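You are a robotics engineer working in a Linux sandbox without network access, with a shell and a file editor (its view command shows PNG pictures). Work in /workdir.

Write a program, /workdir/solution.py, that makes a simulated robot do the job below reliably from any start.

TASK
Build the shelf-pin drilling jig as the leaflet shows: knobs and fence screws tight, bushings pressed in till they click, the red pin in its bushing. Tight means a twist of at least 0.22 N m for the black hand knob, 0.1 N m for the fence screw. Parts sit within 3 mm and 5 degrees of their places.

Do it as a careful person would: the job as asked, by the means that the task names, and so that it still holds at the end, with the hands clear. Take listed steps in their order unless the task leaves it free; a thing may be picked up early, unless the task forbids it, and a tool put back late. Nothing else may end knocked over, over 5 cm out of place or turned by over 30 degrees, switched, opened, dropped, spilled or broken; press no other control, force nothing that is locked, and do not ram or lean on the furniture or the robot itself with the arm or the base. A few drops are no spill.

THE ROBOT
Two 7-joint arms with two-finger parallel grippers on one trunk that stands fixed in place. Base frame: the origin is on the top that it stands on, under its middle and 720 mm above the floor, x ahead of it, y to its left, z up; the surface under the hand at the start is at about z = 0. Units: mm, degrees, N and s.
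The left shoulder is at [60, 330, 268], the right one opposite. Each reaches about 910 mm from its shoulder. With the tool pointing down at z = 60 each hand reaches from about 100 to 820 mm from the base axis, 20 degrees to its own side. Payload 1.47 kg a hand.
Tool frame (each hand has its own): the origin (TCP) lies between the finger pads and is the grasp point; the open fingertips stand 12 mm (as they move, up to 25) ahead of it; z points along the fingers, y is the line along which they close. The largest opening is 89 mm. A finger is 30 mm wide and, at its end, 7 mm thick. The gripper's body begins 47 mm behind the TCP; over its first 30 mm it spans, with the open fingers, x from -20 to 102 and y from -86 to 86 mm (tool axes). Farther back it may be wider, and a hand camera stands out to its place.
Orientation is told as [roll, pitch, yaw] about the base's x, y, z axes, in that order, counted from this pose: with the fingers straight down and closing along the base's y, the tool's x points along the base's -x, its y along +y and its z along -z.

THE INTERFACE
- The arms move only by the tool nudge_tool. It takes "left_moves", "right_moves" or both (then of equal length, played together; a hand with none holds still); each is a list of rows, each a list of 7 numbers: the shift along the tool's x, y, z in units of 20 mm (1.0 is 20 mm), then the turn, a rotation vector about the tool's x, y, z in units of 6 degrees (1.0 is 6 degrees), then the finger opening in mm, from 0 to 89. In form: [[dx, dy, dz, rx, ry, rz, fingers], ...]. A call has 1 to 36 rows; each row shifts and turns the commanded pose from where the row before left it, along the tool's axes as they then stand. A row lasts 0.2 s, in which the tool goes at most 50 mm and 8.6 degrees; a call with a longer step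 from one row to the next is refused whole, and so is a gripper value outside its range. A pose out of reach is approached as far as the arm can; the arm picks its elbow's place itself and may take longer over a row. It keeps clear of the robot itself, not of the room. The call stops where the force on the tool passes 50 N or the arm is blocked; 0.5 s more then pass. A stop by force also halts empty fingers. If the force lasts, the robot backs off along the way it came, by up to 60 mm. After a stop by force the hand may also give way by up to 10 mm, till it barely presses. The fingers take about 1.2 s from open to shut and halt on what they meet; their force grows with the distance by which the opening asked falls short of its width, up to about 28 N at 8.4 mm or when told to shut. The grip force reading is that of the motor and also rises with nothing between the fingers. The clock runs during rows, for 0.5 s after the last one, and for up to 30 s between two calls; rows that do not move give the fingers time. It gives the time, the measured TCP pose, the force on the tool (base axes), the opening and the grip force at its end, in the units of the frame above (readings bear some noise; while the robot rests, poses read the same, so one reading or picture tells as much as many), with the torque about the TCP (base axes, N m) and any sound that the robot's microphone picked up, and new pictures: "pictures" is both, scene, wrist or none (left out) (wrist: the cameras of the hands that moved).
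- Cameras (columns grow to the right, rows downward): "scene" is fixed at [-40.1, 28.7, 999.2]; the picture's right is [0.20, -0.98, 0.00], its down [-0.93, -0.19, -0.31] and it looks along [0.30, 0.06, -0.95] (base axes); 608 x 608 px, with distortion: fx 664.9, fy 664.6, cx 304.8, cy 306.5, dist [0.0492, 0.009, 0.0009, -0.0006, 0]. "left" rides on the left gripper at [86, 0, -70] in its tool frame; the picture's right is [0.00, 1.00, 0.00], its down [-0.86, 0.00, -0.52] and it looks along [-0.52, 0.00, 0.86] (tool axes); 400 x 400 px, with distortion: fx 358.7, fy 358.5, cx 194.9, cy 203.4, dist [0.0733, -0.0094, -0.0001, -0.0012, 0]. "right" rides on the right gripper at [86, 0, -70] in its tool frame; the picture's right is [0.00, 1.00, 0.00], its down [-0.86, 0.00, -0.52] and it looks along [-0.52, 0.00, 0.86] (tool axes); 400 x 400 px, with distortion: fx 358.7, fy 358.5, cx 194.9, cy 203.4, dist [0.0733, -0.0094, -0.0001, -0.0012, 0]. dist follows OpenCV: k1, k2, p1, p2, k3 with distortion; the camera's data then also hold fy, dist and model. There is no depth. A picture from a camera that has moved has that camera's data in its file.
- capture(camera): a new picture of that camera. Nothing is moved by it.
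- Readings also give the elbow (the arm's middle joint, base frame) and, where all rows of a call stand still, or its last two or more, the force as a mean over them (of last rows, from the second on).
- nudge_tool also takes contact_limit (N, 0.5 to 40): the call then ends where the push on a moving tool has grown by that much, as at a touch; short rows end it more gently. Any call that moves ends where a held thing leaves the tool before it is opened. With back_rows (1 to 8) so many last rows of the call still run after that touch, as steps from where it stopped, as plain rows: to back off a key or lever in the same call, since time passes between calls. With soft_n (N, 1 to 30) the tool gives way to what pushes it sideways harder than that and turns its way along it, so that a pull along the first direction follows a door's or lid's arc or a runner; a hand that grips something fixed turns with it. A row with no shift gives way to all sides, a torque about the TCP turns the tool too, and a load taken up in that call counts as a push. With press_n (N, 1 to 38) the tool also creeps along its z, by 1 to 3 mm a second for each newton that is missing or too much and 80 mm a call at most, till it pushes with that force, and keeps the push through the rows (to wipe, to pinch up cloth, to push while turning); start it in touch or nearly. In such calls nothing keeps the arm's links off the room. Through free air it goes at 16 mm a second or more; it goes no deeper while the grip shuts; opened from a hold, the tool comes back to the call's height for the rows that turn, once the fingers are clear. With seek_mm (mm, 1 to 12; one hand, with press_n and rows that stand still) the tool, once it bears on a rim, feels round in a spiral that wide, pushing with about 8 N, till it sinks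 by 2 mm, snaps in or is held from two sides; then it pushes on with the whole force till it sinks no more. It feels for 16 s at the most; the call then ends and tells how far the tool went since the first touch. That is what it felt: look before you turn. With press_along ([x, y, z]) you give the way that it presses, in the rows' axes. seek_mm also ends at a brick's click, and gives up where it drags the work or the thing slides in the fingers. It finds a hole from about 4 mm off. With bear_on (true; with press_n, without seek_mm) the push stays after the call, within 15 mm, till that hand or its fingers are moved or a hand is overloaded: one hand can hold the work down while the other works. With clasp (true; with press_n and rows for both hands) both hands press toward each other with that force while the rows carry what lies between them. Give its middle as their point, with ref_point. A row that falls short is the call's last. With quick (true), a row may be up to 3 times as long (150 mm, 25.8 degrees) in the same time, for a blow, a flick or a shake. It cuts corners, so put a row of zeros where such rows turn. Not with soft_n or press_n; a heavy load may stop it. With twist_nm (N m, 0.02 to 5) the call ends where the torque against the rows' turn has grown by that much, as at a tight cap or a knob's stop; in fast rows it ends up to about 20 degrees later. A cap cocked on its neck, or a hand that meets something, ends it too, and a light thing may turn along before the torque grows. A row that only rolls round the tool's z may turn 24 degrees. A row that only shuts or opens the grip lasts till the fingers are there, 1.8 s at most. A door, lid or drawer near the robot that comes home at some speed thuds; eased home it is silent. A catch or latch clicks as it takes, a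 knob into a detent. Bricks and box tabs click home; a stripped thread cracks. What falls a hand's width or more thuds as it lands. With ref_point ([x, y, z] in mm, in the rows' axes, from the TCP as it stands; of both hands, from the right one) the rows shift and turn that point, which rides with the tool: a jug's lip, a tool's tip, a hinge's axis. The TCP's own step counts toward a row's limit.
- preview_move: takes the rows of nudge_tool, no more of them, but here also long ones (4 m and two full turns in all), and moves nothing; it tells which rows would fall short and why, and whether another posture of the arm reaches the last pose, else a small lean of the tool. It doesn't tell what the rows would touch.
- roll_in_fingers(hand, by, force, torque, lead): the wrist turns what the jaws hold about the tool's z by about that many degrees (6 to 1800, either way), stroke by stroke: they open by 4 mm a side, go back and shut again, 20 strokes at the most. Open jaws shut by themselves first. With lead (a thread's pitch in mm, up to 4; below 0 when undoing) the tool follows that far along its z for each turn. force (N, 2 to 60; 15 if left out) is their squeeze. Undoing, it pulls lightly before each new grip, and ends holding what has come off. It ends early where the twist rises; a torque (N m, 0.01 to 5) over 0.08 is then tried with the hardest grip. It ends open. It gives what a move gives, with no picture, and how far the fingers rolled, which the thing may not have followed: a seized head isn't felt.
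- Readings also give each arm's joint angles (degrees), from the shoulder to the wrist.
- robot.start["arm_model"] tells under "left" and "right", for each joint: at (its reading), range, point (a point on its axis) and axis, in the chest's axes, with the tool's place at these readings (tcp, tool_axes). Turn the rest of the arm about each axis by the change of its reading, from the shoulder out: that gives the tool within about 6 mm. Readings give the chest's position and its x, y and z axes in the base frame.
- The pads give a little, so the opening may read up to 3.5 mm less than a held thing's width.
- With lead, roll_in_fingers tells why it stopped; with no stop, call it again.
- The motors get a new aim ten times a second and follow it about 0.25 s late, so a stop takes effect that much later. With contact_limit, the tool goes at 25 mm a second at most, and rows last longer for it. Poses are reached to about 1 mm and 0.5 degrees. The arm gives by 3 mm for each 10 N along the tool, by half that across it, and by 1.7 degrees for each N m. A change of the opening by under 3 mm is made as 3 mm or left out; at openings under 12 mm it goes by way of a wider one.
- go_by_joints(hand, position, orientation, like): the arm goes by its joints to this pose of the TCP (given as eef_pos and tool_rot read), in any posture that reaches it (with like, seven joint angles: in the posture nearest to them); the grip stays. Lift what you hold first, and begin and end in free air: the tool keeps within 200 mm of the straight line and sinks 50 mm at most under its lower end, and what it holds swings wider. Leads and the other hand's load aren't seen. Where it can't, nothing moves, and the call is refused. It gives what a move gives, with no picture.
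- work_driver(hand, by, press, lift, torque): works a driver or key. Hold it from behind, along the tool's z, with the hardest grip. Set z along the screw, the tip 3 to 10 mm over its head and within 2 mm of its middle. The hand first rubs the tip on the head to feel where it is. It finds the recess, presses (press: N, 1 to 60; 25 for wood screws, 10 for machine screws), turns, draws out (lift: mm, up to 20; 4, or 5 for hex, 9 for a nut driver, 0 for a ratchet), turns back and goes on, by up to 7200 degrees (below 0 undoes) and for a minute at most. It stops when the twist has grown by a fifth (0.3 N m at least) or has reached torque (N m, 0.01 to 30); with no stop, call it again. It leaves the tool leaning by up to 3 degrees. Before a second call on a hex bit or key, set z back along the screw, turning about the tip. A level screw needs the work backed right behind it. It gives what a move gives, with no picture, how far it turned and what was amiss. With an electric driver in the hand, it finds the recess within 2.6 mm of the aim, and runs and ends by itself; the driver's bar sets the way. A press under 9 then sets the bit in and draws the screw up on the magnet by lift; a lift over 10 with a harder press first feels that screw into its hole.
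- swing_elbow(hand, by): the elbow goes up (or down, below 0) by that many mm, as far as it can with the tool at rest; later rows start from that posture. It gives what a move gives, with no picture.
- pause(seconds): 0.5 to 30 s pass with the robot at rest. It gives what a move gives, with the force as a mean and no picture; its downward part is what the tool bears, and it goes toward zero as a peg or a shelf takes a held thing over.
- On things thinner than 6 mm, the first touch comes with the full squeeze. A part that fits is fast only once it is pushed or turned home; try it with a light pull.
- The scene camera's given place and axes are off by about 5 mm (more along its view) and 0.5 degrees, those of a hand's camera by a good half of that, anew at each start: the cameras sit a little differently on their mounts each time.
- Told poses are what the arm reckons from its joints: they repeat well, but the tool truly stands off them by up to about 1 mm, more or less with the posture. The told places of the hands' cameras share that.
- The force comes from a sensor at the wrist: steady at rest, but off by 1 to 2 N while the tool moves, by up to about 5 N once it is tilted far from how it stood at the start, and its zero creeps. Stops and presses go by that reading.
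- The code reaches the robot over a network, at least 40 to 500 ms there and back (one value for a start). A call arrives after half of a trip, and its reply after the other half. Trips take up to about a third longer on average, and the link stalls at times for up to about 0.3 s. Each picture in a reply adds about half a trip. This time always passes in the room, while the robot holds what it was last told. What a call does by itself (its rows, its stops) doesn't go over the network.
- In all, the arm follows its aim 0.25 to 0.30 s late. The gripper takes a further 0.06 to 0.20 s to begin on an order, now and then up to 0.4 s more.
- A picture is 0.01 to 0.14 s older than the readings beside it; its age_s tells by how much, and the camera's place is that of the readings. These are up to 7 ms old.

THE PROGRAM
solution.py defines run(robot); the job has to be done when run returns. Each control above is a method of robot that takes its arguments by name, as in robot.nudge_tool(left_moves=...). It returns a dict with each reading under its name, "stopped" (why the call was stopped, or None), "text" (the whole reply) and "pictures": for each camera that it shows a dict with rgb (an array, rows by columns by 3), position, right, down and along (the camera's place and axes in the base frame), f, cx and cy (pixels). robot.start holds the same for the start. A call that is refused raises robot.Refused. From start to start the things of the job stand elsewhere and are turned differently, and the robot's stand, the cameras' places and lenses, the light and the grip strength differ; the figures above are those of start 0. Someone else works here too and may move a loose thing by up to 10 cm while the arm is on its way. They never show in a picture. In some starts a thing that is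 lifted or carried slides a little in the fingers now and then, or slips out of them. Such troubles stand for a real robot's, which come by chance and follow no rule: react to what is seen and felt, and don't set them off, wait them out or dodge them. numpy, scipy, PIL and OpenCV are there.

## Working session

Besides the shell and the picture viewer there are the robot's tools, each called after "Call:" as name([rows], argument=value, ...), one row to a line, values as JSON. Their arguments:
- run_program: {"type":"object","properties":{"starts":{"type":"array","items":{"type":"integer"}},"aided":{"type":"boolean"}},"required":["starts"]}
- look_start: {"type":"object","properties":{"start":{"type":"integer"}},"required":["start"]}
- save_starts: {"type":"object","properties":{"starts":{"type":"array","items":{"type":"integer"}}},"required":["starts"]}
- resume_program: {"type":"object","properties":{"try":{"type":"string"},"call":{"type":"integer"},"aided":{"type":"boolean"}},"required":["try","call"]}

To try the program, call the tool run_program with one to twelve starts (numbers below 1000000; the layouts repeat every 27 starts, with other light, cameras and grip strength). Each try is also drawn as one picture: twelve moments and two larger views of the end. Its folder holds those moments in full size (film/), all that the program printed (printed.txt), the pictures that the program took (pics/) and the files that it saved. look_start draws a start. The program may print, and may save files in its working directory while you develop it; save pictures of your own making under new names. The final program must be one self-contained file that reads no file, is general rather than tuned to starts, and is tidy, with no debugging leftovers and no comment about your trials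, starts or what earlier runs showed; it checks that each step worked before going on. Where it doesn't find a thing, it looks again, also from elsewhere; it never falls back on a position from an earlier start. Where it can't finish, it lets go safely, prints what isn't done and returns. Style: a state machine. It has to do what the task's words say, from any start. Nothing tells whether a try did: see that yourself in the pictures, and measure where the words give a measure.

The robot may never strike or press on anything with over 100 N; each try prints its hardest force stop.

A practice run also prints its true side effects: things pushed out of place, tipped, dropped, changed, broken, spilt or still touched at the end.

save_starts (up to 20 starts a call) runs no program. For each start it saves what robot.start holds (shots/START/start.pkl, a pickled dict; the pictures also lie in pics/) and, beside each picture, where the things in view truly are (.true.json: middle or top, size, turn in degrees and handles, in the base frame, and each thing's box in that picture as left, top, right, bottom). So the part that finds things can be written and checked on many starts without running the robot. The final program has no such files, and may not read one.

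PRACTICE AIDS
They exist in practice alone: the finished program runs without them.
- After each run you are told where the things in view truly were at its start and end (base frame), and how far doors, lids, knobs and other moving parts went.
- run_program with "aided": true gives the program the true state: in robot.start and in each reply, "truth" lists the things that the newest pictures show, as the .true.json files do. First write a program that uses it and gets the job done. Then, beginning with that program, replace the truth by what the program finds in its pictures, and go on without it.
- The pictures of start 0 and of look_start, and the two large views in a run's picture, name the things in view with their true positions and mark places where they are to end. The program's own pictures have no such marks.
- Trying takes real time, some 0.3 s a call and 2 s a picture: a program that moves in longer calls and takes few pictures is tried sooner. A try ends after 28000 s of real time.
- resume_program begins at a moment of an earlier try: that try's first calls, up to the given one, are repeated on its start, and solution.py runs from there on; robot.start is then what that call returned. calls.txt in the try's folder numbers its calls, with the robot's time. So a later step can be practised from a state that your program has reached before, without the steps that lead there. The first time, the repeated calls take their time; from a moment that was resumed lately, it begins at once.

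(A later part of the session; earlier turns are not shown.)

```bash
cd /workdir; grep -n -E "^==|^!!|find spacer|fallen|pinch|find bushing tray|find knob" runs/083_start431/trace.txt | cut -c1-200 | sed -n 5,75p
```

```text
47:== survey the bench call 36 t 94.9
80:   find bushing tray [14, 15, 16] [279.4 313.5 -0.1 24.0] 0.84*0.61
84:   find spacer [14, 15, 16, 17, 18] [388.2 283.1 0.0 20.0] 0.98*1.00 [350.9 382.8 0.0 20.0] 0.91*1.00
85:   find knob [14, 15, 16, 17, 18] [421.7 370.6 0.0 22.5] 1.00*1.00 [374.2 229.6 0.0 22.5] 1.00*1.00
91:== fit spacer 1 call 68 t 147.9
98:   find spacer [28, 29] [388.0 283.1 0.0 20.0] 0.75*1.00
100:#76 176 l pinch.slide [387.8 284.0 31.7] [-0.1 -0.1 -90.1] F[0.2 0.7 -0.2] Tz0.01 w 38.5 J[21 -14 -0]  
101:#77 177 l pinch.grip [387.7 284.0 31.7] [-0.1 -0.1 -90.0] F[0.2 0.6 0.0] Tz0.01 w 0.0 J[21 -14 -0]  
102:!! fit spacer 1 Trouble('the fingers missed the spacer')
141:   find spacer [31, 32, 33, 34, 35] [350.7 382.9 0.0 20.0] 0.97*0.90 [358.1 345.6 0.0 20.0] 0.93*0.92
142:   find knob [31, 32, 33, 34, 35] [374.2 229.8 0.0 22.5] 1.00*1.00 [421.6 370.6 0.0 22.5] 1.00*1.00
148:   find spacer [31, 32, 33, 34, 35, 36, 37, 38, 39, 40, 41, 42, 43, 44] [350.7 383.0 0.0 20.0] 0.98*0.90 [358.1 345.7 0.0 20.0] 0.92*0.92
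149:== fit spacer 1 call 112 t 236.4
160:   find spacer [45, 46, 47, 48] [350.3 382.6 0.0 20.0] 0.87*0.91
165:   find spacer [49, 50] [350.5 382.8 0.0 20.0] 0.91*0.91
167:#128 282 l pinch.slide [351.0 383.6 48.8] [-0.1 0.1 -120.0] F[0.1 -0.1 0.7] Tz0.00 w 34.1 J[19 -32 -15]  STOP stopped in row 5 (left hand): the force on the tool changed by as much as was asked; t
168:#129 283 l pinch.slide [351.2 383.6 48.9] [-0.1 0.1 -120.0] F[0.0 0.1 0.7] Tz0.00 w 34.1 J[19 -32 -15]  STOP stopped in row 2 (left hand): the force on the tool changed by as much as was asked; th
169:!! fit spacer 1 Trouble('the fingers do not get round the spacer')
208:   find spacer [52, 53, 54, 55, 56] [358.1 345.4 0.0 20.0] 0.96*0.90 [350.6 383.1 0.0 20.0] 0.91*0.89
209:   find knob [52, 53, 54, 55, 56] [421.7 370.6 0.0 22.5] 1.00*1.00 [374.2 229.7 0.0 22.5] 1.00*1.00
215:   find spacer [52, 53, 54, 55, 56, 57, 58, 59, 60, 61, 62, 63, 64, 65] [358.2 345.5 0.0 20.0] 0.94*0.91 [350.7 383.0 0.0 20.0] 0.93*0.89
216:== fit spacer 1 call 164 t 341.2
227:   find spacer [66, 67, 68, 69] [357.9 345.2 0.0 20.0] 0.88*0.90
232:   find spacer [70, 71] [357.9 345.6 0.0 20.0] 0.76*0.93
234:#180 386 l pinch.settle [358.6 346.0 54.6] [0.1 -0.1 -90.1] F[0.3 -0.1 0.1] Tz0.00 w 38.5 J[12 -17 -7]  
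235:#181 387 l pinch.settle [357.5 346.4 53.8] [0.1 -0.1 -90.1] F[0.1 0.0 0.2] Tz0.00 w 38.5 J[12 -17 -7]  
236:#182 390 l pinch.slide [358.1 346.5 40.5] [0.1 -0.1 -90.1] F[0.1 -0.5 0.8] Tz0.01 w 38.5 J[13 -17 -6]  STOP stopped in row 9 (left hand): the force on the tool changed by as much as was asked; the
237:#183 391 l pinch.slide [358.2 346.6 40.5] [0.1 -0.1 -90.1] F[0.2 -0.3 0.3] Tz0.00 w 38.5 J[12 -17 -6]  STOP stopped in row 3 (left hand): the force on the tool changed by as much as was asked; the
238:!! fit spacer 1 Trouble('the fingers do not get round the spacer')
277:   find spacer [73, 74, 75, 76, 77] [350.8 383.1 0.0 20.0] 0.96*0.89 [358.3 345.7 0.0 20.0] 0.92*0.92
278:   find knob [73, 74, 75, 76, 77] [421.8 370.7 0.0 22.5] 1.00*1.00 [374.2 229.8 0.0 22.5] 0.99*1.00
284:   find spacer [73, 74, 75, 76, 77, 78, 79, 80, 81, 82, 83, 84, 85, 86] [350.9 383.1 0.0 20.0] 0.95*0.90 [358.3 345.7 0.0 20.0] 0.91*0.92
285:== fit spacer 1 call 218 t 450.5
296:   find spacer [87, 88, 89, 90] [350.4 382.6 0.0 20.0] 0.72*0.90
301:   find spacer [91, 92] [350.6 383.0 0.0 20.0] 0.83*0.90
303:#234 494 l pinch.settle [350.7 383.5 54.4] [0.0 -0.3 -119.9] F[0.0 0.1 0.6] Tz-0.01 w 34.3 J[19 -33 -15]  
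304:#235 496 l pinch.slide [350.2 383.9 48.6] [-0.1 -0.3 -119.9] F[-0.1 -0.3 1.5] Tz0.00 w 34.3 J[20 -33 -15]  STOP stopped in row 5 (left hand): the force on the tool changed by as much as was asked;
305:#236 497 l pinch.slide [350.4 383.8 48.7] [0.0 -0.3 -119.9] F[0.2 -0.4 1.0] Tz0.00 w 34.3 J[20 -33 -14]  STOP stopped in row 2 (left hand): the force on the tool changed by as much as was asked; t
306:!! fit spacer 1 Trouble('the fingers do not get round the spacer')
345:   find spacer [94, 95, 96, 97, 98] [350.9 382.8 0.0 20.0] 0.96*0.90 [358.4 345.5 0.0 20.0] 0.94*0.91
346:   find knob [94, 95, 96, 97, 98] [374.2 229.7 0.0 22.5] 1.00*1.00 [421.8 370.6 0.0 22.5] 1.00*1.00
352:   find spacer [94, 95, 96, 97, 98, 99, 100, 101, 102, 103, 104, 105, 106, 107] [350.9 382.8 0.0 20.0] 0.97*0.90 [358.4 345.5 0.0 20.0] 0.91*0.92
353:== fit spacer 1 call 271 t 555.2
364:   find spacer [108, 109, 110, 111] [350.4 382.6 0.0 20.0] 0.86*0.91
369:   find spacer [112, 113] [350.6 382.7 0.0 20.0] 0.86*0.91
371:#287 599 l pinch.settle [350.8 383.4 55.1] [0.3 0.0 -119.9] F[0.0 -0.2 0.3] Tz-0.01 w 33.7 J[18 -32 -15]  
372:#288 600 l pinch.settle [350.8 383.1 53.9] [-0.2 -0.1 -120.0] F[0.3 0.0 0.1] Tz-0.01 w 33.7 J[18 -32 -15]  
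373:#289 600 l pinch.settle [350.9 383.3 55.0] [-0.2 -0.1 -119.9] F[0.3 -0.2 0.4] Tz-0.02 w 33.7 J[18 -31 -15]  
374:#290 602 l pinch.slide [350.4 383.5 48.5] [-0.3 -0.1 -120.0] F[-0.1 -0.2 0.8] Tz-0.02 w 34.1 J[18 -32 -14]  STOP stopped in row 5 (left hand): the force on the tool changed by as much as was asked
375:#291 603 l pinch.slide [350.6 383.5 48.6] [-0.2 -0.1 -119.9] F[0.1 -0.6 0.4] Tz-0.01 w 33.7 J[18 -32 -14]  STOP stopped in row 2 (left hand): the force on the tool changed by as much as was asked;
376:!! fit spacer 1 Trouble('the fingers do not get round the spacer')
415:   find spacer [115, 116, 117, 118, 119] [358.2 345.5 0.0 20.0] 0.98*0.93 [350.9 383.0 0.0 20.0] 0.91*0.91
416:   find knob [115, 116, 117, 118, 119] [374.1 229.7 0.0 22.5] 1.00*1.00 [421.8 370.7 0.0 22.5] 1.00*1.00 [124.1 332.0 0.0 22.5] 0.47*0.54
422:   find spacer [115, 116, 117, 118, 119, 120, 121, 122, 123, 124, 125, 126, 127, 128] [358.3 345.6 0.0 20.0] 0.93*0.93 [350.8 383.1 0.0 20.0] 0.91*0.91
423:== fit spacer 1 call 326 t 661.5
434:   find spacer [129, 130, 131, 132] [357.9 345.2 0.0 20.0] 0.85*0.90
439:   find spacer [133, 134] [357.9 345.5 0.0 20.0] 0.80*0.93
441:#342 707 l pinch.slide [358.8 346.3 40.5] [0.1 0.0 -90.0] F[0.0 -0.6 0.8] Tz0.00 w 39.2 J[12 -17 -6]  STOP stopped in row 9 (left hand): the force on the tool changed by as much as was asked; the 
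442:#343 708 l pinch.slide [358.9 346.3 40.5] [0.1 0.0 -90.0] F[0.1 -0.1 0.4] Tz-0.01 w 39.2 J[12 -17 -6]  STOP stopped in row 2 (left hand): the force on the tool changed by as much as was asked; the
443:!! fit spacer 1 Trouble('the fingers do not get round the spacer')
482:   find spacer [136, 137, 138, 139, 140] [357.8 345.8 0.0 20.0] 0.94*0.92 [350.7 383.1 0.0 20.0] 0.88*0.90
483:   find knob [136, 137, 138, 139, 140] [421.5 370.7 0.0 22.5] 1.00*1.00 [374.1 229.7 0.0 22.5] 1.00*1.00
489:   find spacer [136, 137, 138, 139, 140, 141, 142, 143, 144, 145, 146, 147, 148, 149] [357.9 345.7 0.0 20.0] 0.92*0.92 [350.8 383.0 0.0 20.0] 0.89*0.90
490:== fit spacer 1 call 378 t 767.4
501:   find spacer [150, 151, 152, 153] [357.8 345.3 0.0 20.0] 0.87*0.91
506:   find spacer [154, 155] [357.9 345.5 0.0 20.0] 0.84*0.93
508:#394 814 l pinch.slide [358.4 346.2 40.5] [0.1 -0.1 -89.6] F[-0.2 -0.5 0.1] Tz-0.02 w 39.2 J[14 -18 -6]  STOP stopped in row 9 (left hand): the force on the tool changed by as much as was asked; t
509:#395 815 l pinch.slide [358.6 346.2 40.6] [0.2 -0.1 -89.6] F[-0.2 -0.4 0.2] Tz-0.03 w 39.2 J[14 -18 -6]  STOP stopped in row 3 (left hand): the force on the tool changed by as much as was asked; t
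510:!! fit spacer 1 Trouble('the fingers do not get round the spacer')
549:   find spacer [157, 158, 159, 160, 161] [358.4 345.5 0.0 20.0] 0.93*0.92 [350.9 383.0 0.0 20.0] 0.93*0.90
550:   find knob [157, 158, 159, 160, 161] [421.7 370.6 0.0 22.5] 1.00*1.00 [374.2 229.7 0.0 22.5] 1.00*1.00
```

```bash
cd /workdir; ls; wc -l src/*.py; cat build.sh
```

```text
build.sh
cal1.pkl
camlib.py
corpus.py
corpus1.pkl
cview.py
dbg.py
dev.py
drop.txt
drop2.txt
e1.py
e2.py
e3.py
e4.py
e5.py
e6.py
ed.py
exp1.py
final_072.py
fr.sh
kin.py
last.sh
lg.sh
lib0.py
lib1.py
m1.png
m2.png
mont.py
montr.py
pic.sh
pics
prog.py
put.txt
rec.sh
res.py
runs
shots
solution.py
src
src_bak_0210
src_bak_0940
src_bak_1200
src_bak_1340
src_bak_1545
start0
survey.py
t1.py
t10.py
t11.py
t12.py
t13.py
t14.py
t15.py
t16.py
t2.py
t20.py
t21.py
t22.py
t23.py
t24.py
t25.py
t26.py
t27.py
t28.py
t29.py
t3.py
t30.py
t31.py
t32.py
t33.py
t34.py
t35.py
t36.py
t37.py
t38.py
t39.py
t4.py
t40.py
t41.py
t42.py
t43.py
t44.py
t45.py
t46.py
t47.py
t48.py
t49.py
t49b.py
t5.py
t50.py
t6.py
t7.py
t8.py
t9.py
tr.sh
vis.py
x1.py
x2.py
x3.py
x4.py
x5.py
x6.py
   115 src/a_head.py
   244 src/b_view.py
   110 src/c_edges.py
   190 src/d_kinds.py
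   252 src/e_hand.py
  1040 src/f_build.py
  1951 total
#!/bin/bash
cd /workdir; cat src/a_head.py src/b_view.py src/c_edges.py src/d_kinds.py src/e_hand.py src/f_build.py > prog.py
if [ "$1" = final ]; then cp prog.py solution.py; else cat prog.py dev.py > solution.py; fi
python -m pyflakes prog.py 2>/dev/null; python -c "import prog"
```

```bash
cd /workdir; sed -n 1,420p src/f_build.py
```

```text
# ---------------------------------------------------------------- the job

# Where a part belongs on the jig. rim: the height of its top as its foot meets the stud or the hole.
# mark: the outline of what receives it, with that outline's height.
Seat = namedtuple("Seat", "kind x y rim top mark")
SPACER_SEATS = [Seat(SPACER, BAR_X, y, STUD_TOP + 20, SPACER_TOP, None) for y in STUD_YS]
BAR_SEAT = Seat(BAR, BAR_X, 0, STUD_TOP + 18, BAR_TOP, None)
WASHER_SEATS = [Seat(WASHER, BAR_X, y, STUD_TOP + 2, WASHER_TOP, None) for y in STUD_YS]
KNOB_SEATS = [Seat(KNOB, BAR_X, y, STUD_TOP + 22.5, KNOB_TOP, None) for y in STUD_YS]
BUSHING_SEATS = [Seat(BUSHING, BAR_X, y, BAR_TOP + 25, BUSHING_TOP, (holes(6.2, [0]), BAR_TOP)) for y in BUSHING_YS]
PIN_SEAT = Seat(PIN, BAR_X, BUSHING_YS[-1], BUSHING_TOP + 47, PIN_TOP, (BUSHING.outlines, BUSHING_TOP))
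FENCE_SEAT = Seat(FENCE, FENCE_X, 0, BASE_TOP + 20, FENCE_TOP, None)
SCREW_SEATS = [Seat(SCREW, FENCE_X, y, FENCE_TOP + 34, LOOSE_SCREW_TOP, (holes(3.3, [0]), FENCE_TOP)) for y in SCREW_YS]

# The places, round the one aimed at, at which a part is tried on its seat.
PECKS = [np.zeros(2)] + [spot((0, 0, angle + 30 * ring), 1.2 * ring, 0)
                         for ring in (1, 1.75) for angle in range(0, 360, 60)]
LOOKOUTS, OVERLOOK = [(330, 180), (380, 60), (280, 290), (450, 180)], (60, 130)
# Places and yaws from which a hand sees the rear of the bench and the foot of its own arm.
REAR_LOOKOUTS = {"left": [((150, 150), -180), ((267, 405), -160), ((60, 550), -90)],
                 "right": [((150, -150), -180), ((267, -405), -200), ((60, -550), -270)]}
# The bench's rear begins at this x; a hand gets there by a gate on either side of its own column.
REAR, GATE_YAW, GATES = 100, -180, {"left": [(70, 150), (220, 540)], "right": [(70, -150), (220, -540)]}
POLE = post((0, 0), 600, 55, 600)
COLUMNS = POLE + [
    block for x, y in SHOULDERS.values()
    for block in (*post((x, y), 150, 51, 150), *post((x, y), 600, 75, 450), box((x - 80, y, 0, 60), (35, 25, 60)))]
FLANGES = [block for place in SHOULDERS.values() for block in post(place, 12, 60, 12)]
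WITHIN_REACH = (270, 0), (390, 680)
HANDOVER = np.array([290, 0, 330])
# How far from the tray's corner a flat washer is pushed; much nearer, it would tip over the edge.
CORNER_GOAL = 7
HALF_TURNS = np.arange(-720, 361, 180)
ATTEMPTS = 12


def plan_pushes(start, goal, tray, posts):
    """First pushes, best first, that lead a flat washer between the posts (x, y, radius) to the goal.

    Gives the end of each push, and how far to the side of the washer the shut fingers go behind it.
    A push is better if the fingers can rest on the tray from its start.
    """
    def margin(points):
        return (PARTS_TRAY.size[:2] - abs((points - tray[:2]) @ turn(tray[2])[:2, :2])).min(-1)

    nodes = np.array([start, goal, *(spot(tray, x, y) for x in range(-36, 13, 6) for y in range(-63, 64, 7))])
    lengths = np.linalg.norm(nodes - nodes[:, None], axis=2, keepdims=True) + 1e-9
    ways = (nodes - nodes[:, None]) / lengths
    lefts = ways[..., ::-1] * (-1, 1)
    ahead, aside = (np.einsum("ijk,ipk->ijp", axis, posts[:, :2] - nodes[:, None]) for axis in (ways, lefts))
    washer = np.where(ahead > 0, np.hypot(np.maximum(ahead - lengths, 0), aside) - WASHER.size[0], np.inf)
    beyond = np.maximum(0, np.maximum(-35 - ahead, ahead - lengths + 8))
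    sides, costs = (0, 4, -4, 8, -8), []
    for side in sides:
        room = (np.minimum(washer, np.hypot(beyond, np.maximum(0, abs(aside - side) - 15))) - posts[:, 2]).min(2)
        overlap = np.max([margin(nodes[:, None] - 16 * ways + (side + edge) * lefts) for edge in (-13, 13)], 0)
        costs.append(1 + lengths[..., 0] / 200 + 3 / room.clip(1e-3, 6) + 4 * ramp(overlap, 5, 1) + abs(side) / 100)
    best = np.where((lengths[..., 0] > 1) & (margin(nodes) > 3 + lengths[..., 0] / 14), np.min(costs, 0), np.inf)
    rest = np.where(np.arange(len(nodes)) == 1, 0, np.inf)
    for _ in range(5):
        rest = np.minimum(rest, (best + rest).min(1))
    totals = best[0] + rest
    return [(nodes[k], sides[np.argmin(costs, 0)[0, k]]) for k in np.argsort(totals)[:30] if totals[k] < 30]


class Builder:
    """What is known about the bench, and the steps of the job."""

    def __init__(self, robot):
        self.robot, self.left, self.right = robot, Hand(robot, "left"), Hand(robot, "right")
        self.jig, self.bench, self.seated, self.things, self.leaflet = None, None, [], [], []
        self.doubted, self.first_views, self.jig_views, self.troubles = [], [], [], []
        self.wanted, self.unchecked, self.stand = None, None, None

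    # ------------------------------------------------------------ knowing where things are

    def pose_of(self, seat):
        return np.array([*spot(self.jig, seat.x, seat.y), self.jig[2], seat.top])

    @property
    def trays(self):
        return [thing for thing in self.things if thing.kind in (BUSHING_TRAY, PARTS_TRAY)]

    @property
    def tray(self):
        for thing in self.things:
            if thing.kind is PARTS_TRAY:
                return thing
        raise Trouble("the parts tray is not in sight")

    @property
    def pegs(self):
        return [spot(thing.pose, *peg) for thing in self.things if thing.kind is PARTS_TRAY for peg in PEGS]

    def floor_at(self, place):
        """The height of the table, the base or the tray under this place."""
        low = np.array([[*place[:2], 1]])
        floors = Thing(BASE, self.jig), *self.trays
        return max([0] + [thing.pose[3] for thing in floors if clearance(low, thing.blocks) < 0])

    def jig_blocks(self, jig):
        """The studs and the seated parts of a jig with this pose."""
        parts = [Thing(seat.kind, (*spot(jig, seat.x, seat.y), jig[2], seat.top)) for seat in self.seated]
        studs = [post(spot(jig, BAR_X, y), STUD_TOP, 4, STUD_TOP - BASE_TOP) for y in STUD_YS]
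        return [block for blocks in studs + [part.blocks for part in parts] for block in blocks]

    def obstacles(self, but=(), margin=0):
        """The blocks of all that is known; but for the base and the trays, they are swollen by the margin."""
        if self.jig is None:
            return COLUMNS
        things = [thing for thing in self.things if thing not in but]
        floors = Thing(BASE, self.jig).blocks + [thing.blocks[0] for thing in things if thing in self.trays]
        blocks = [part for thing in things if thing not in self.trays for part in thing.blocks]
        blocks += [box((*thing.pose[:2], self.bench[2], STAND_TOP), STAND_SIZE)
                   for thing in things if thing.kind is DRIVER]
        blocks += [part for peg in self.pegs for part in post(peg, PEG_TOP, PEG_RADIUS, PEG_TOP)]
        return floors + swollen(blocks + COLUMNS + self.leaflet + self.jig_blocks(self.jig), margin)

    def fit_jig(self, view, jig, reach, blocks=()):
        """The pose of the jig, measured by its base and the parts on it, and the share of their edges that shows."""
        parts = [outline._replace(points=outline.points + (seat.x, seat.y, seat.top - BASE_TOP))
                 for seat in self.seated if seat.kind in (BAR, BUSHING, FENCE) for outline in seat.kind.outlines]
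        blocks = [*self.jig_blocks(jig), *blocks]
        whole, share = fit([view], BASE_CLOSE_UP + parts, jig, reach, blocks, (1, 1, 1, 0))
        base, own_share = fit([view], BASE_CLOSE_UP, whole, 2, blocks, (1, 1, 1, 0))
        return base if own_share > 0.7 and apart(base, whole) < 2 else whole, share

    def spot_jig(self, view, centre, half):
        """The pose of the jig, if this view shows it anywhere round this place."""
        if BAR_SEAT not in self.seated:
            return next((base.pose for base in find(BASE, [view], centre, half) if base.score > 0.4), None)
        guesses = find_board(BASE.size, "not table", [view], centre, half, BASE_TOP)[:3]
        fits = [self.fit_jig(view, (*spot(guess, x, y), *guess[2:]), 6)
                for guess, _ in guesses for x in (-6, 6) for y in range(-30, 31, 10)]
        return next((pose for pose, share in sorted(fits, key=lambda pair: -pair[1]) if share > 0.55), None)

    def look_from(self, hand, place, height, yaw=ALONG):
        self.travel(hand, (*place[:2], height), yaw)
        view = hand.look()
        view.blocks += self.leaflet
        return view

    def find_jig(self):
        """Finds the base, looking from one place after another."""
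        self.use(self.left, WIDE)
        for lookout in LOOKOUTS:
            view = self.look_from(self.left, lookout, HIGH)
            jig = self.spot_jig(view, lookout, (170, 260))
            if jig is not None:
                self.jig, self.bench = jig, jig if self.bench is None else self.bench
                self.things = self.things or find(BAR, [view], spot(jig, 130, 0), 130, least=0.3)[:1]
                return
        raise Trouble("the base is not in sight")

    def calibrate(self, hand):
        """Learns how the camera sits from views all round the base, and the fingertips' height by touch."""
        self.use(hand, WIDE)
        middle = spot(self.jig, 30, 0)
        low, high = hand.yaw_range(middle)
        yaws = [yaw for yaw in range(90, -451, -90) if low - 5 < yaw < high + 5]
        views = [self.look_from(hand, middle, 130, yaw) for yaw in yaws]
        views += [self.look_from(hand, middle - 50 * turn(yaw)[:2, 0], 250, yaw)
                  for yaw in yaws[::-1] if yaw % 180 == 0]
        bars = [(BAR.outlines, thing.pose) for thing in self.things if thing.kind is BAR]
        correction, _ = fit_mount(views, [(BASE_CLOSE_UP, self.jig), *bars])
        for view in views:
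            view.remount(correction)
        pose, share = fit(views, BASE_CLOSE_UP, self.jig, 10, free=(1, 1, 1, 0))
        if share < 0.7:
            raise Trouble("the views of the base do not agree")
        self.jig = pose
        hand.calibrate(views, correction)
        hand.opening = 24
        self.travel(hand, (*spot(self.jig, -23, 0), BASE_TOP + 33), ALONG)
        hand.slide(BASE_TOP + 18, 0.7, 2.5)
        excess = hand.tcp[2] - fingertips(hand.width) - BASE_TOP
        if abs(excess) > 2.5:
            raise Trouble("the base is not felt")
        hand.shift_readings((0, 0, excess))
        hand.slide(LOW, 30)

    def survey(self):
        """Looks over the bench and notes all that is not yet on the jig; at every third attempt from other places."""
        attempt = len(self.troubles) + 1
        shift = spot((0, 0, 43 * attempt), 35 * (attempt % 3 == 0), 0)
        sights = []
        for hand, places in ((self.left, [(30, 340), (80, 420), (130, 340), (130, 130), OVERLOOK]),
                             (self.right, [(60, -440), (10, -220), (110, -190)])):
            self.use(hand, WIDE)
            lookouts = [(spot(self.bench, *place) + shift, ALONG) for place in places] + REAR_LOOKOUTS[hand.side]
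            sights.append([self.look_from(hand, place, HIGH, yaw) for place, yaw in lookouts])
        left, middle, right, everywhere = sights[0][:3], sights[0][3:5], sights[1][1:3], sum(sights, [])
        self.leaflet = self.leaflet or find_leaflet(left + middle, spot(self.bench, 250, 0), (100, 160))
        for view in everywhere:
            view.blocks += COLUMNS + self.leaflet + self.jig_blocks(self.jig)
        self.things, missed = self.trays, []
        for kind, count, views, centre, half in (
                (BUSHING_TRAY, 1, left, (30, 280), 80), (PARTS_TRAY, 1, right, (30, -280), 80),
                (BAR, 1, middle, (60, 0), (210, 160)), (FENCE, 1, middle, (60, 0), (210, 160)),
                (SPACER, 2, left + middle, (90, 170), (240, 320)), (KNOB, 2, left + middle, (90, 170), (240, 320)),
                (BUSHING, 6, left + middle, (50, 170), (200, 320)), (PIN, 1, right, (30, -250), 170),
                (WASHER, 2, right, (30, -250), 170), (SCREW, 2, right, (30, -250), 170),
                (DRIVER, 1, right, (110, -260), 150)):
            count -= sum(known.kind is kind for known in (*self.things, *self.seated, self.unchecked) if known)
            if count > 0:
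                found = self.sift(find(kind, views, spot(self.bench, *centre), half, self.pegs, 0.4))[:count]
                self.things += found
                if sum(not self.doubts(thing) for thing in found) < count or kind is self.wanted:
                    missed.append((kind, found, count))
        for kind, found, count in missed:
            self.search_bench(kind, everywhere, found, count)
        self.first_views = self.first_views or everywhere

    def search_bench(self, kind, views, found, count):
        """Makes up the count of a kind, of which these are found in their usual places, from all over the bench."""
        region = spot(self.bench, 30, -65), (240, 470)
        self.things = [thing for thing in self.things if thing not in found]
        found = self.sift(found + find(kind, views, *region, self.pegs, 0.4))[:count]
        sure = [thing for thing in found if min(thing.share, thing.score) > 0.7 and not self.doubts(thing)]
        if len(sure) < count:
            found = self.sift(found + self.search_fallen(kind, views, region, sure))
        self.things += found[:count]

    def search_fallen(self, kind, views, region, sure):
        """Leads to a fallen part that is not one of the sure ones, first from what has changed since earlier views."""
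        earlier = self.first_views if kind.body else self.jig_views if kind is self.wanted else []
        changes = [view.since(first, darker=kind is not FENCE)
                   for view in views for first in earlier if apart(view.eye, first.eye) < 8]
        if not kind.body:
            guesses = kind.search(changes, self.jig[:2], 150, kind.size[2] + BASE_TOP / 2) if changes else []
            return [Thing(kind, (*pose[:3], self.floor_at(pose) + kind.size[2]), score, 0.7)
                    for pose, score in guesses if score > 0.4]
        masks = self.obstacles(margin=4) + swollen([part for thing in sure for part in thing.blocks], 3)
        leads = self.sift(find_fallen(kind, changes, *WITHIN_REACH, self.floor_at, masks)) if changes else []
        if all(map(self.doubts, leads)):
            leads += find_fallen(kind, views, *region, self.floor_at, masks + swollen(FLANGES, 6))
        return leads

    def sift(self, things):
        """The things, best first, without those that would reach into something or into a better one."""
        solids = [box(other.pose, other.kind.size) for other in (Thing(BASE, self.jig), *self.things)
                  if not other.is_round]
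        solids += self.jig_blocks(self.jig) + COLUMNS + swollen(self.leaflet, 20)
        pegs = [block for peg in self.pegs for block in post(peg, 40, PEG_RADIUS, 40)]
        kept = []
        for thing in sorted(things, key=self.merit, reverse=True):
            room = clearance(thing.point(1)[None], solids + pegs * (thing.kind.size != WASHER.size))
            rivals = kept + [other for other in self.things if other.is_round and self.merit(other) > self.merit(thing)]
            if room >= (0 if thing.is_round else 5) and all(apart(thing.middle, other.middle) > 16 for other in rivals):
                kept.append(thing)
        return kept

    def doubts(self, thing):
        """How often something like this thing has turned out not to be there."""
        alike = [other for other in self.doubted if (thing.tilt > 0) == (other.tilt > 0)]
        return sum(apart(thing.middle, other.middle) < (15 if thing.tilt else 6) for other in alike)

    def merit(self, thing):
        return thing.share * thing.score - 0.25 * self.doubts(thing)

    def sight_jig(self, hand, seat, height=LOW):
        """Goes over the seat and measures the jig from there; gives the view."""
        self.use(hand)
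        for _ in range(3):
            pose = self.pose_of(seat)
            view = self.look_from(hand, pose, height, pose[2] + ALONG)
            jig, share = self.fit_jig(view, self.jig, 5, self.load_in(hand, view).blocks if hand.load else [])
            if share < 0.6:
                jig = self.spot_jig(self.look_from(hand, spot(self.jig, 0, 60), HIGH), self.jig[:2], 130)
            self.jig = self.jig if jig is None else jig
            if share >= 0.6 and apart(self.pose_of(seat), pose) < 4:
                return view
        raise Trouble("the jig is not where it was")

    @staticmethod
    def load_in(hand, view):
        """The held thing, where it is thought to be in this view."""
        x, y, top = view.tcp + view.tool @ hand.load.offset
        return Thing(hand.load.kind, (x, y, bearing((0, 0), -view.tool[:2, 0]) + hand.load.skew, top))

    def is_seen_on(self, hand, seat, proud):
        """Looks, from two heights if need be, whether the part is on its seat or stands this proud of it."""
        for height in (LOW, LOW + 40):
            view = self.sight_jig(hand, seat, height)
            expected = Thing(seat.kind, self.pose_of(seat) + (0, 0, 0, proud))
            seen = expected.measured([view], 2, self.jig_blocks(self.jig))
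            if seen.share > 0.4 and apart(seen.pose, expected.pose) < 2 and (seen.is_round or seen.shows_holes([view])):
                return True
        return False

    # ------------------------------------------------------------ moving about

    def other(self, hand):
        return self.right if hand is self.left else self.left

    def use(self, hand, opening=None):
        """Gets the other hand out of this one's way."""
        self.park(self.other(hand))
        if opening and not hand.load:
            hand.opening = opening

    def park(self, hand):
        """Brings the hand to its side of the bench; if the arm is caught by the other one, by way of the middle."""
        if not hand.is_parked:
            try:
                self.travel(hand, PARKS[hand.side], ALONG)
            except OutOfReach:
                self.travel(hand, (*HANDOVER[:2], max(LOW, hand.aim[2])), hand.allowed_yaw(HANDOVER, hand.yaw))
                self.travel(hand, PARKS[hand.side], ALONG)
            hand.unwind()

    def travel(self, hand, place, yaw):
        """Goes up, across and down; close to its own shoulder, the arm swings its elbow out before it goes down."""
        if self.leaflet and clearance(hand.shape(place, turn(yaw) @ DOWN), self.leaflet) < -10:
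            raise Trouble(f"the {hand.side} hand has no room by the leaflet")
        route = self.plan_route(hand, place, yaw)
        if route and place[2] < LOW + 50 and apart(place, SHOULDERS[hand.side]) < FOLDED + 30:
            hand.move(*route)
            hand.swing_out()
            route = []
        hand.move(*route, (place, yaw))

    def plan_route(self, hand, place, yaw):
        """The first route, up and across to over a place, that keeps clear of all tall things."""
        if apart(hand.aim, place) < 8 and abs(hand.yaw - yaw) < 6:
            return []
        tall = [part for part in self.obstacles() if part.origin[2] + part.high[2] > PIN_TOP + 5]
        routes = []
        for level in (LOW, HIGH):
            first, last = max(level, hand.aim[2]), max(level, place[2])
            up, over = (*hand.aim[:2], max(first, last)), (*place[:2], max(first, last))
            routes.append([(up, hand.yaw), (over, yaw)])
            routes.append([(up, hand.yaw), (over, np.clip(hand.yaw, *hand.yaw_range(place))), (over, yaw)])
            if self.jig is not None and self.other(hand).is_parked:
                pivot = spot(self.jig, 30, 0)
                turns = np.clip((hand.yaw, yaw), *hand.yaw_range(pivot))
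                routes.append([((*hand.aim[:2], first), hand.yaw), ((*pivot, first), turns[0]),
                               ((*pivot, last), turns[1]), ((*place[:2], last), yaw)])
        if min(hand.aim[0], place[0]) < REAR:
            routes += [[(up, hand.yaw), ((*gate, HIGH), GATE_YAW), (over, yaw)] for gate in GATES[hand.side]]
        routes = [route for route in routes if all(hand.reaches(at) for at, _ in route)] or routes

        def room(route):
            steps = hand.line(route, 30, 15)[len(hand.line(route[:1], 30, 15)) - 1:]
            return min(15, *(clearance(hand.shape(*step)[::3], tall) for step in steps))

        return routes[0] if room(routes[0]) >= 15 else max(routes, key=lambda route: round(room(route) / 3))

    # ------------------------------------------------------------ taking things

    def next_thing(self, kind):
        """The thing of this kind to take next. Washers on pegs come first, then the one nearest the tray's corner."""
        choice = [thing for thing in self.things if thing.kind.size == kind.size]
        if not choice:
            raise Trouble(f"no {kind.name} is in sight")
        if kind is WASHER:
            corner = self.corner(self.right)
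            choice.sort(key=lambda washer: (washer.pose[3] != PEG_TOP, apart(washer.pose, corner)))
        return choice[0]

    def hand_for(self, kind):
        """The hand that holds a thing, else the nearer one, unless only the other can take it with the tool upright."""
        for hand in (self.left, self.right):
            if hand.load:
                return hand
        reaches = {hand: apart(self.next_thing(kind).pose, SHOULDERS[hand.side]) for hand in (self.left, self.right)}
        swaps = sum(isinstance(trouble, OutOfReach) for trouble in self.troubles)
        swaps += 130 < min(reaches.values()) < FOLDED and max(reaches.values()) < STRETCHED
        return sorted(reaches, key=reaches.get)[int(swaps % 2)]

    def roomiest_yaw(self, hand, places, yaws, opening, but):
        """The yaw at which the hand has most room with its TCP at these places, and that room."""
        low, high = hand.yaw_range(places[0])
        tips = places[0][2] - fingertips(opening)
        blocks = [part for part in self.obstacles(but)
                  if part.origin[2] + part.high[2] > tips and clearance(np.array(places), [part]) < 200]

        def room(yaw):
            sweep = np.linspace(GATE_YAW, yaw, 8) if places[0][0] < REAR else []
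            return min(9, *(clearance(hand.shape(place, turn(yaw) @ DOWN, opening), blocks) for place in places),
                       *(clearance(hand.shape(places[0], turn(angle) @ DOWN, opening), POLE) for angle in sweep))

        rooms = {yaw: room(yaw) for yaw in [yaw for yaw in yaws if low < yaw < high] or yaws}
        yaw = max(rooms, key=lambda yaw: rooms[yaw] - abs(yaw - ALONG) / 150)
        return yaw, rooms[yaw]

    def grip_pose(self, hand, thing):
        """The place of the TCP and the yaw at which the thing is to be gripped."""
        x, y, heading, top = thing.pose
        place = np.array([x, y, top - thing.kind.bite + fingertips(2 * thing.kind.size[0])])
        if not thing.is_round:
            return place, heading + ALONG
        yaws = heading + HALF_TURNS if thing.kind is LEANING_WASHER or thing.tilt else range(-450, 91, 10)
        return place, self.roomiest_yaw(hand, [place], yaws, hand.opening, [thing])[0]

    def revise(self, thing, found):
        """Replaces what was known of a thing by what a close look has found."""
        self.things.remove(thing)
        if not found:
            self.doubted.append(thing)
            raise Trouble(f"the {thing.kind.name} is not where it was")
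        self.things.insert(0, found[0])
        return found[0]

    def examine(self, hand, kind):
        """Brings the hand over a thing of this kind and measures it from there."""
        thing = self.next_thing(kind)
        if kind in (BAR, FENCE):
            return self.examine_board(hand, thing)
        if thing.is_round and (thing.tilt or self.troubles and kind is not WASHER):
            thing = self.examine_fallen(hand, thing)
        if thing.tilt:
            return thing
        _, yaw = self.grip_pose(hand, thing)
        for _ in range(3):
            top = thing.pose[3]
            views = [self.look_from(hand, thing.pose, height, yaw) for height in (max(LOW, top + 110), top + 75)]
            if kind is WASHER:
```

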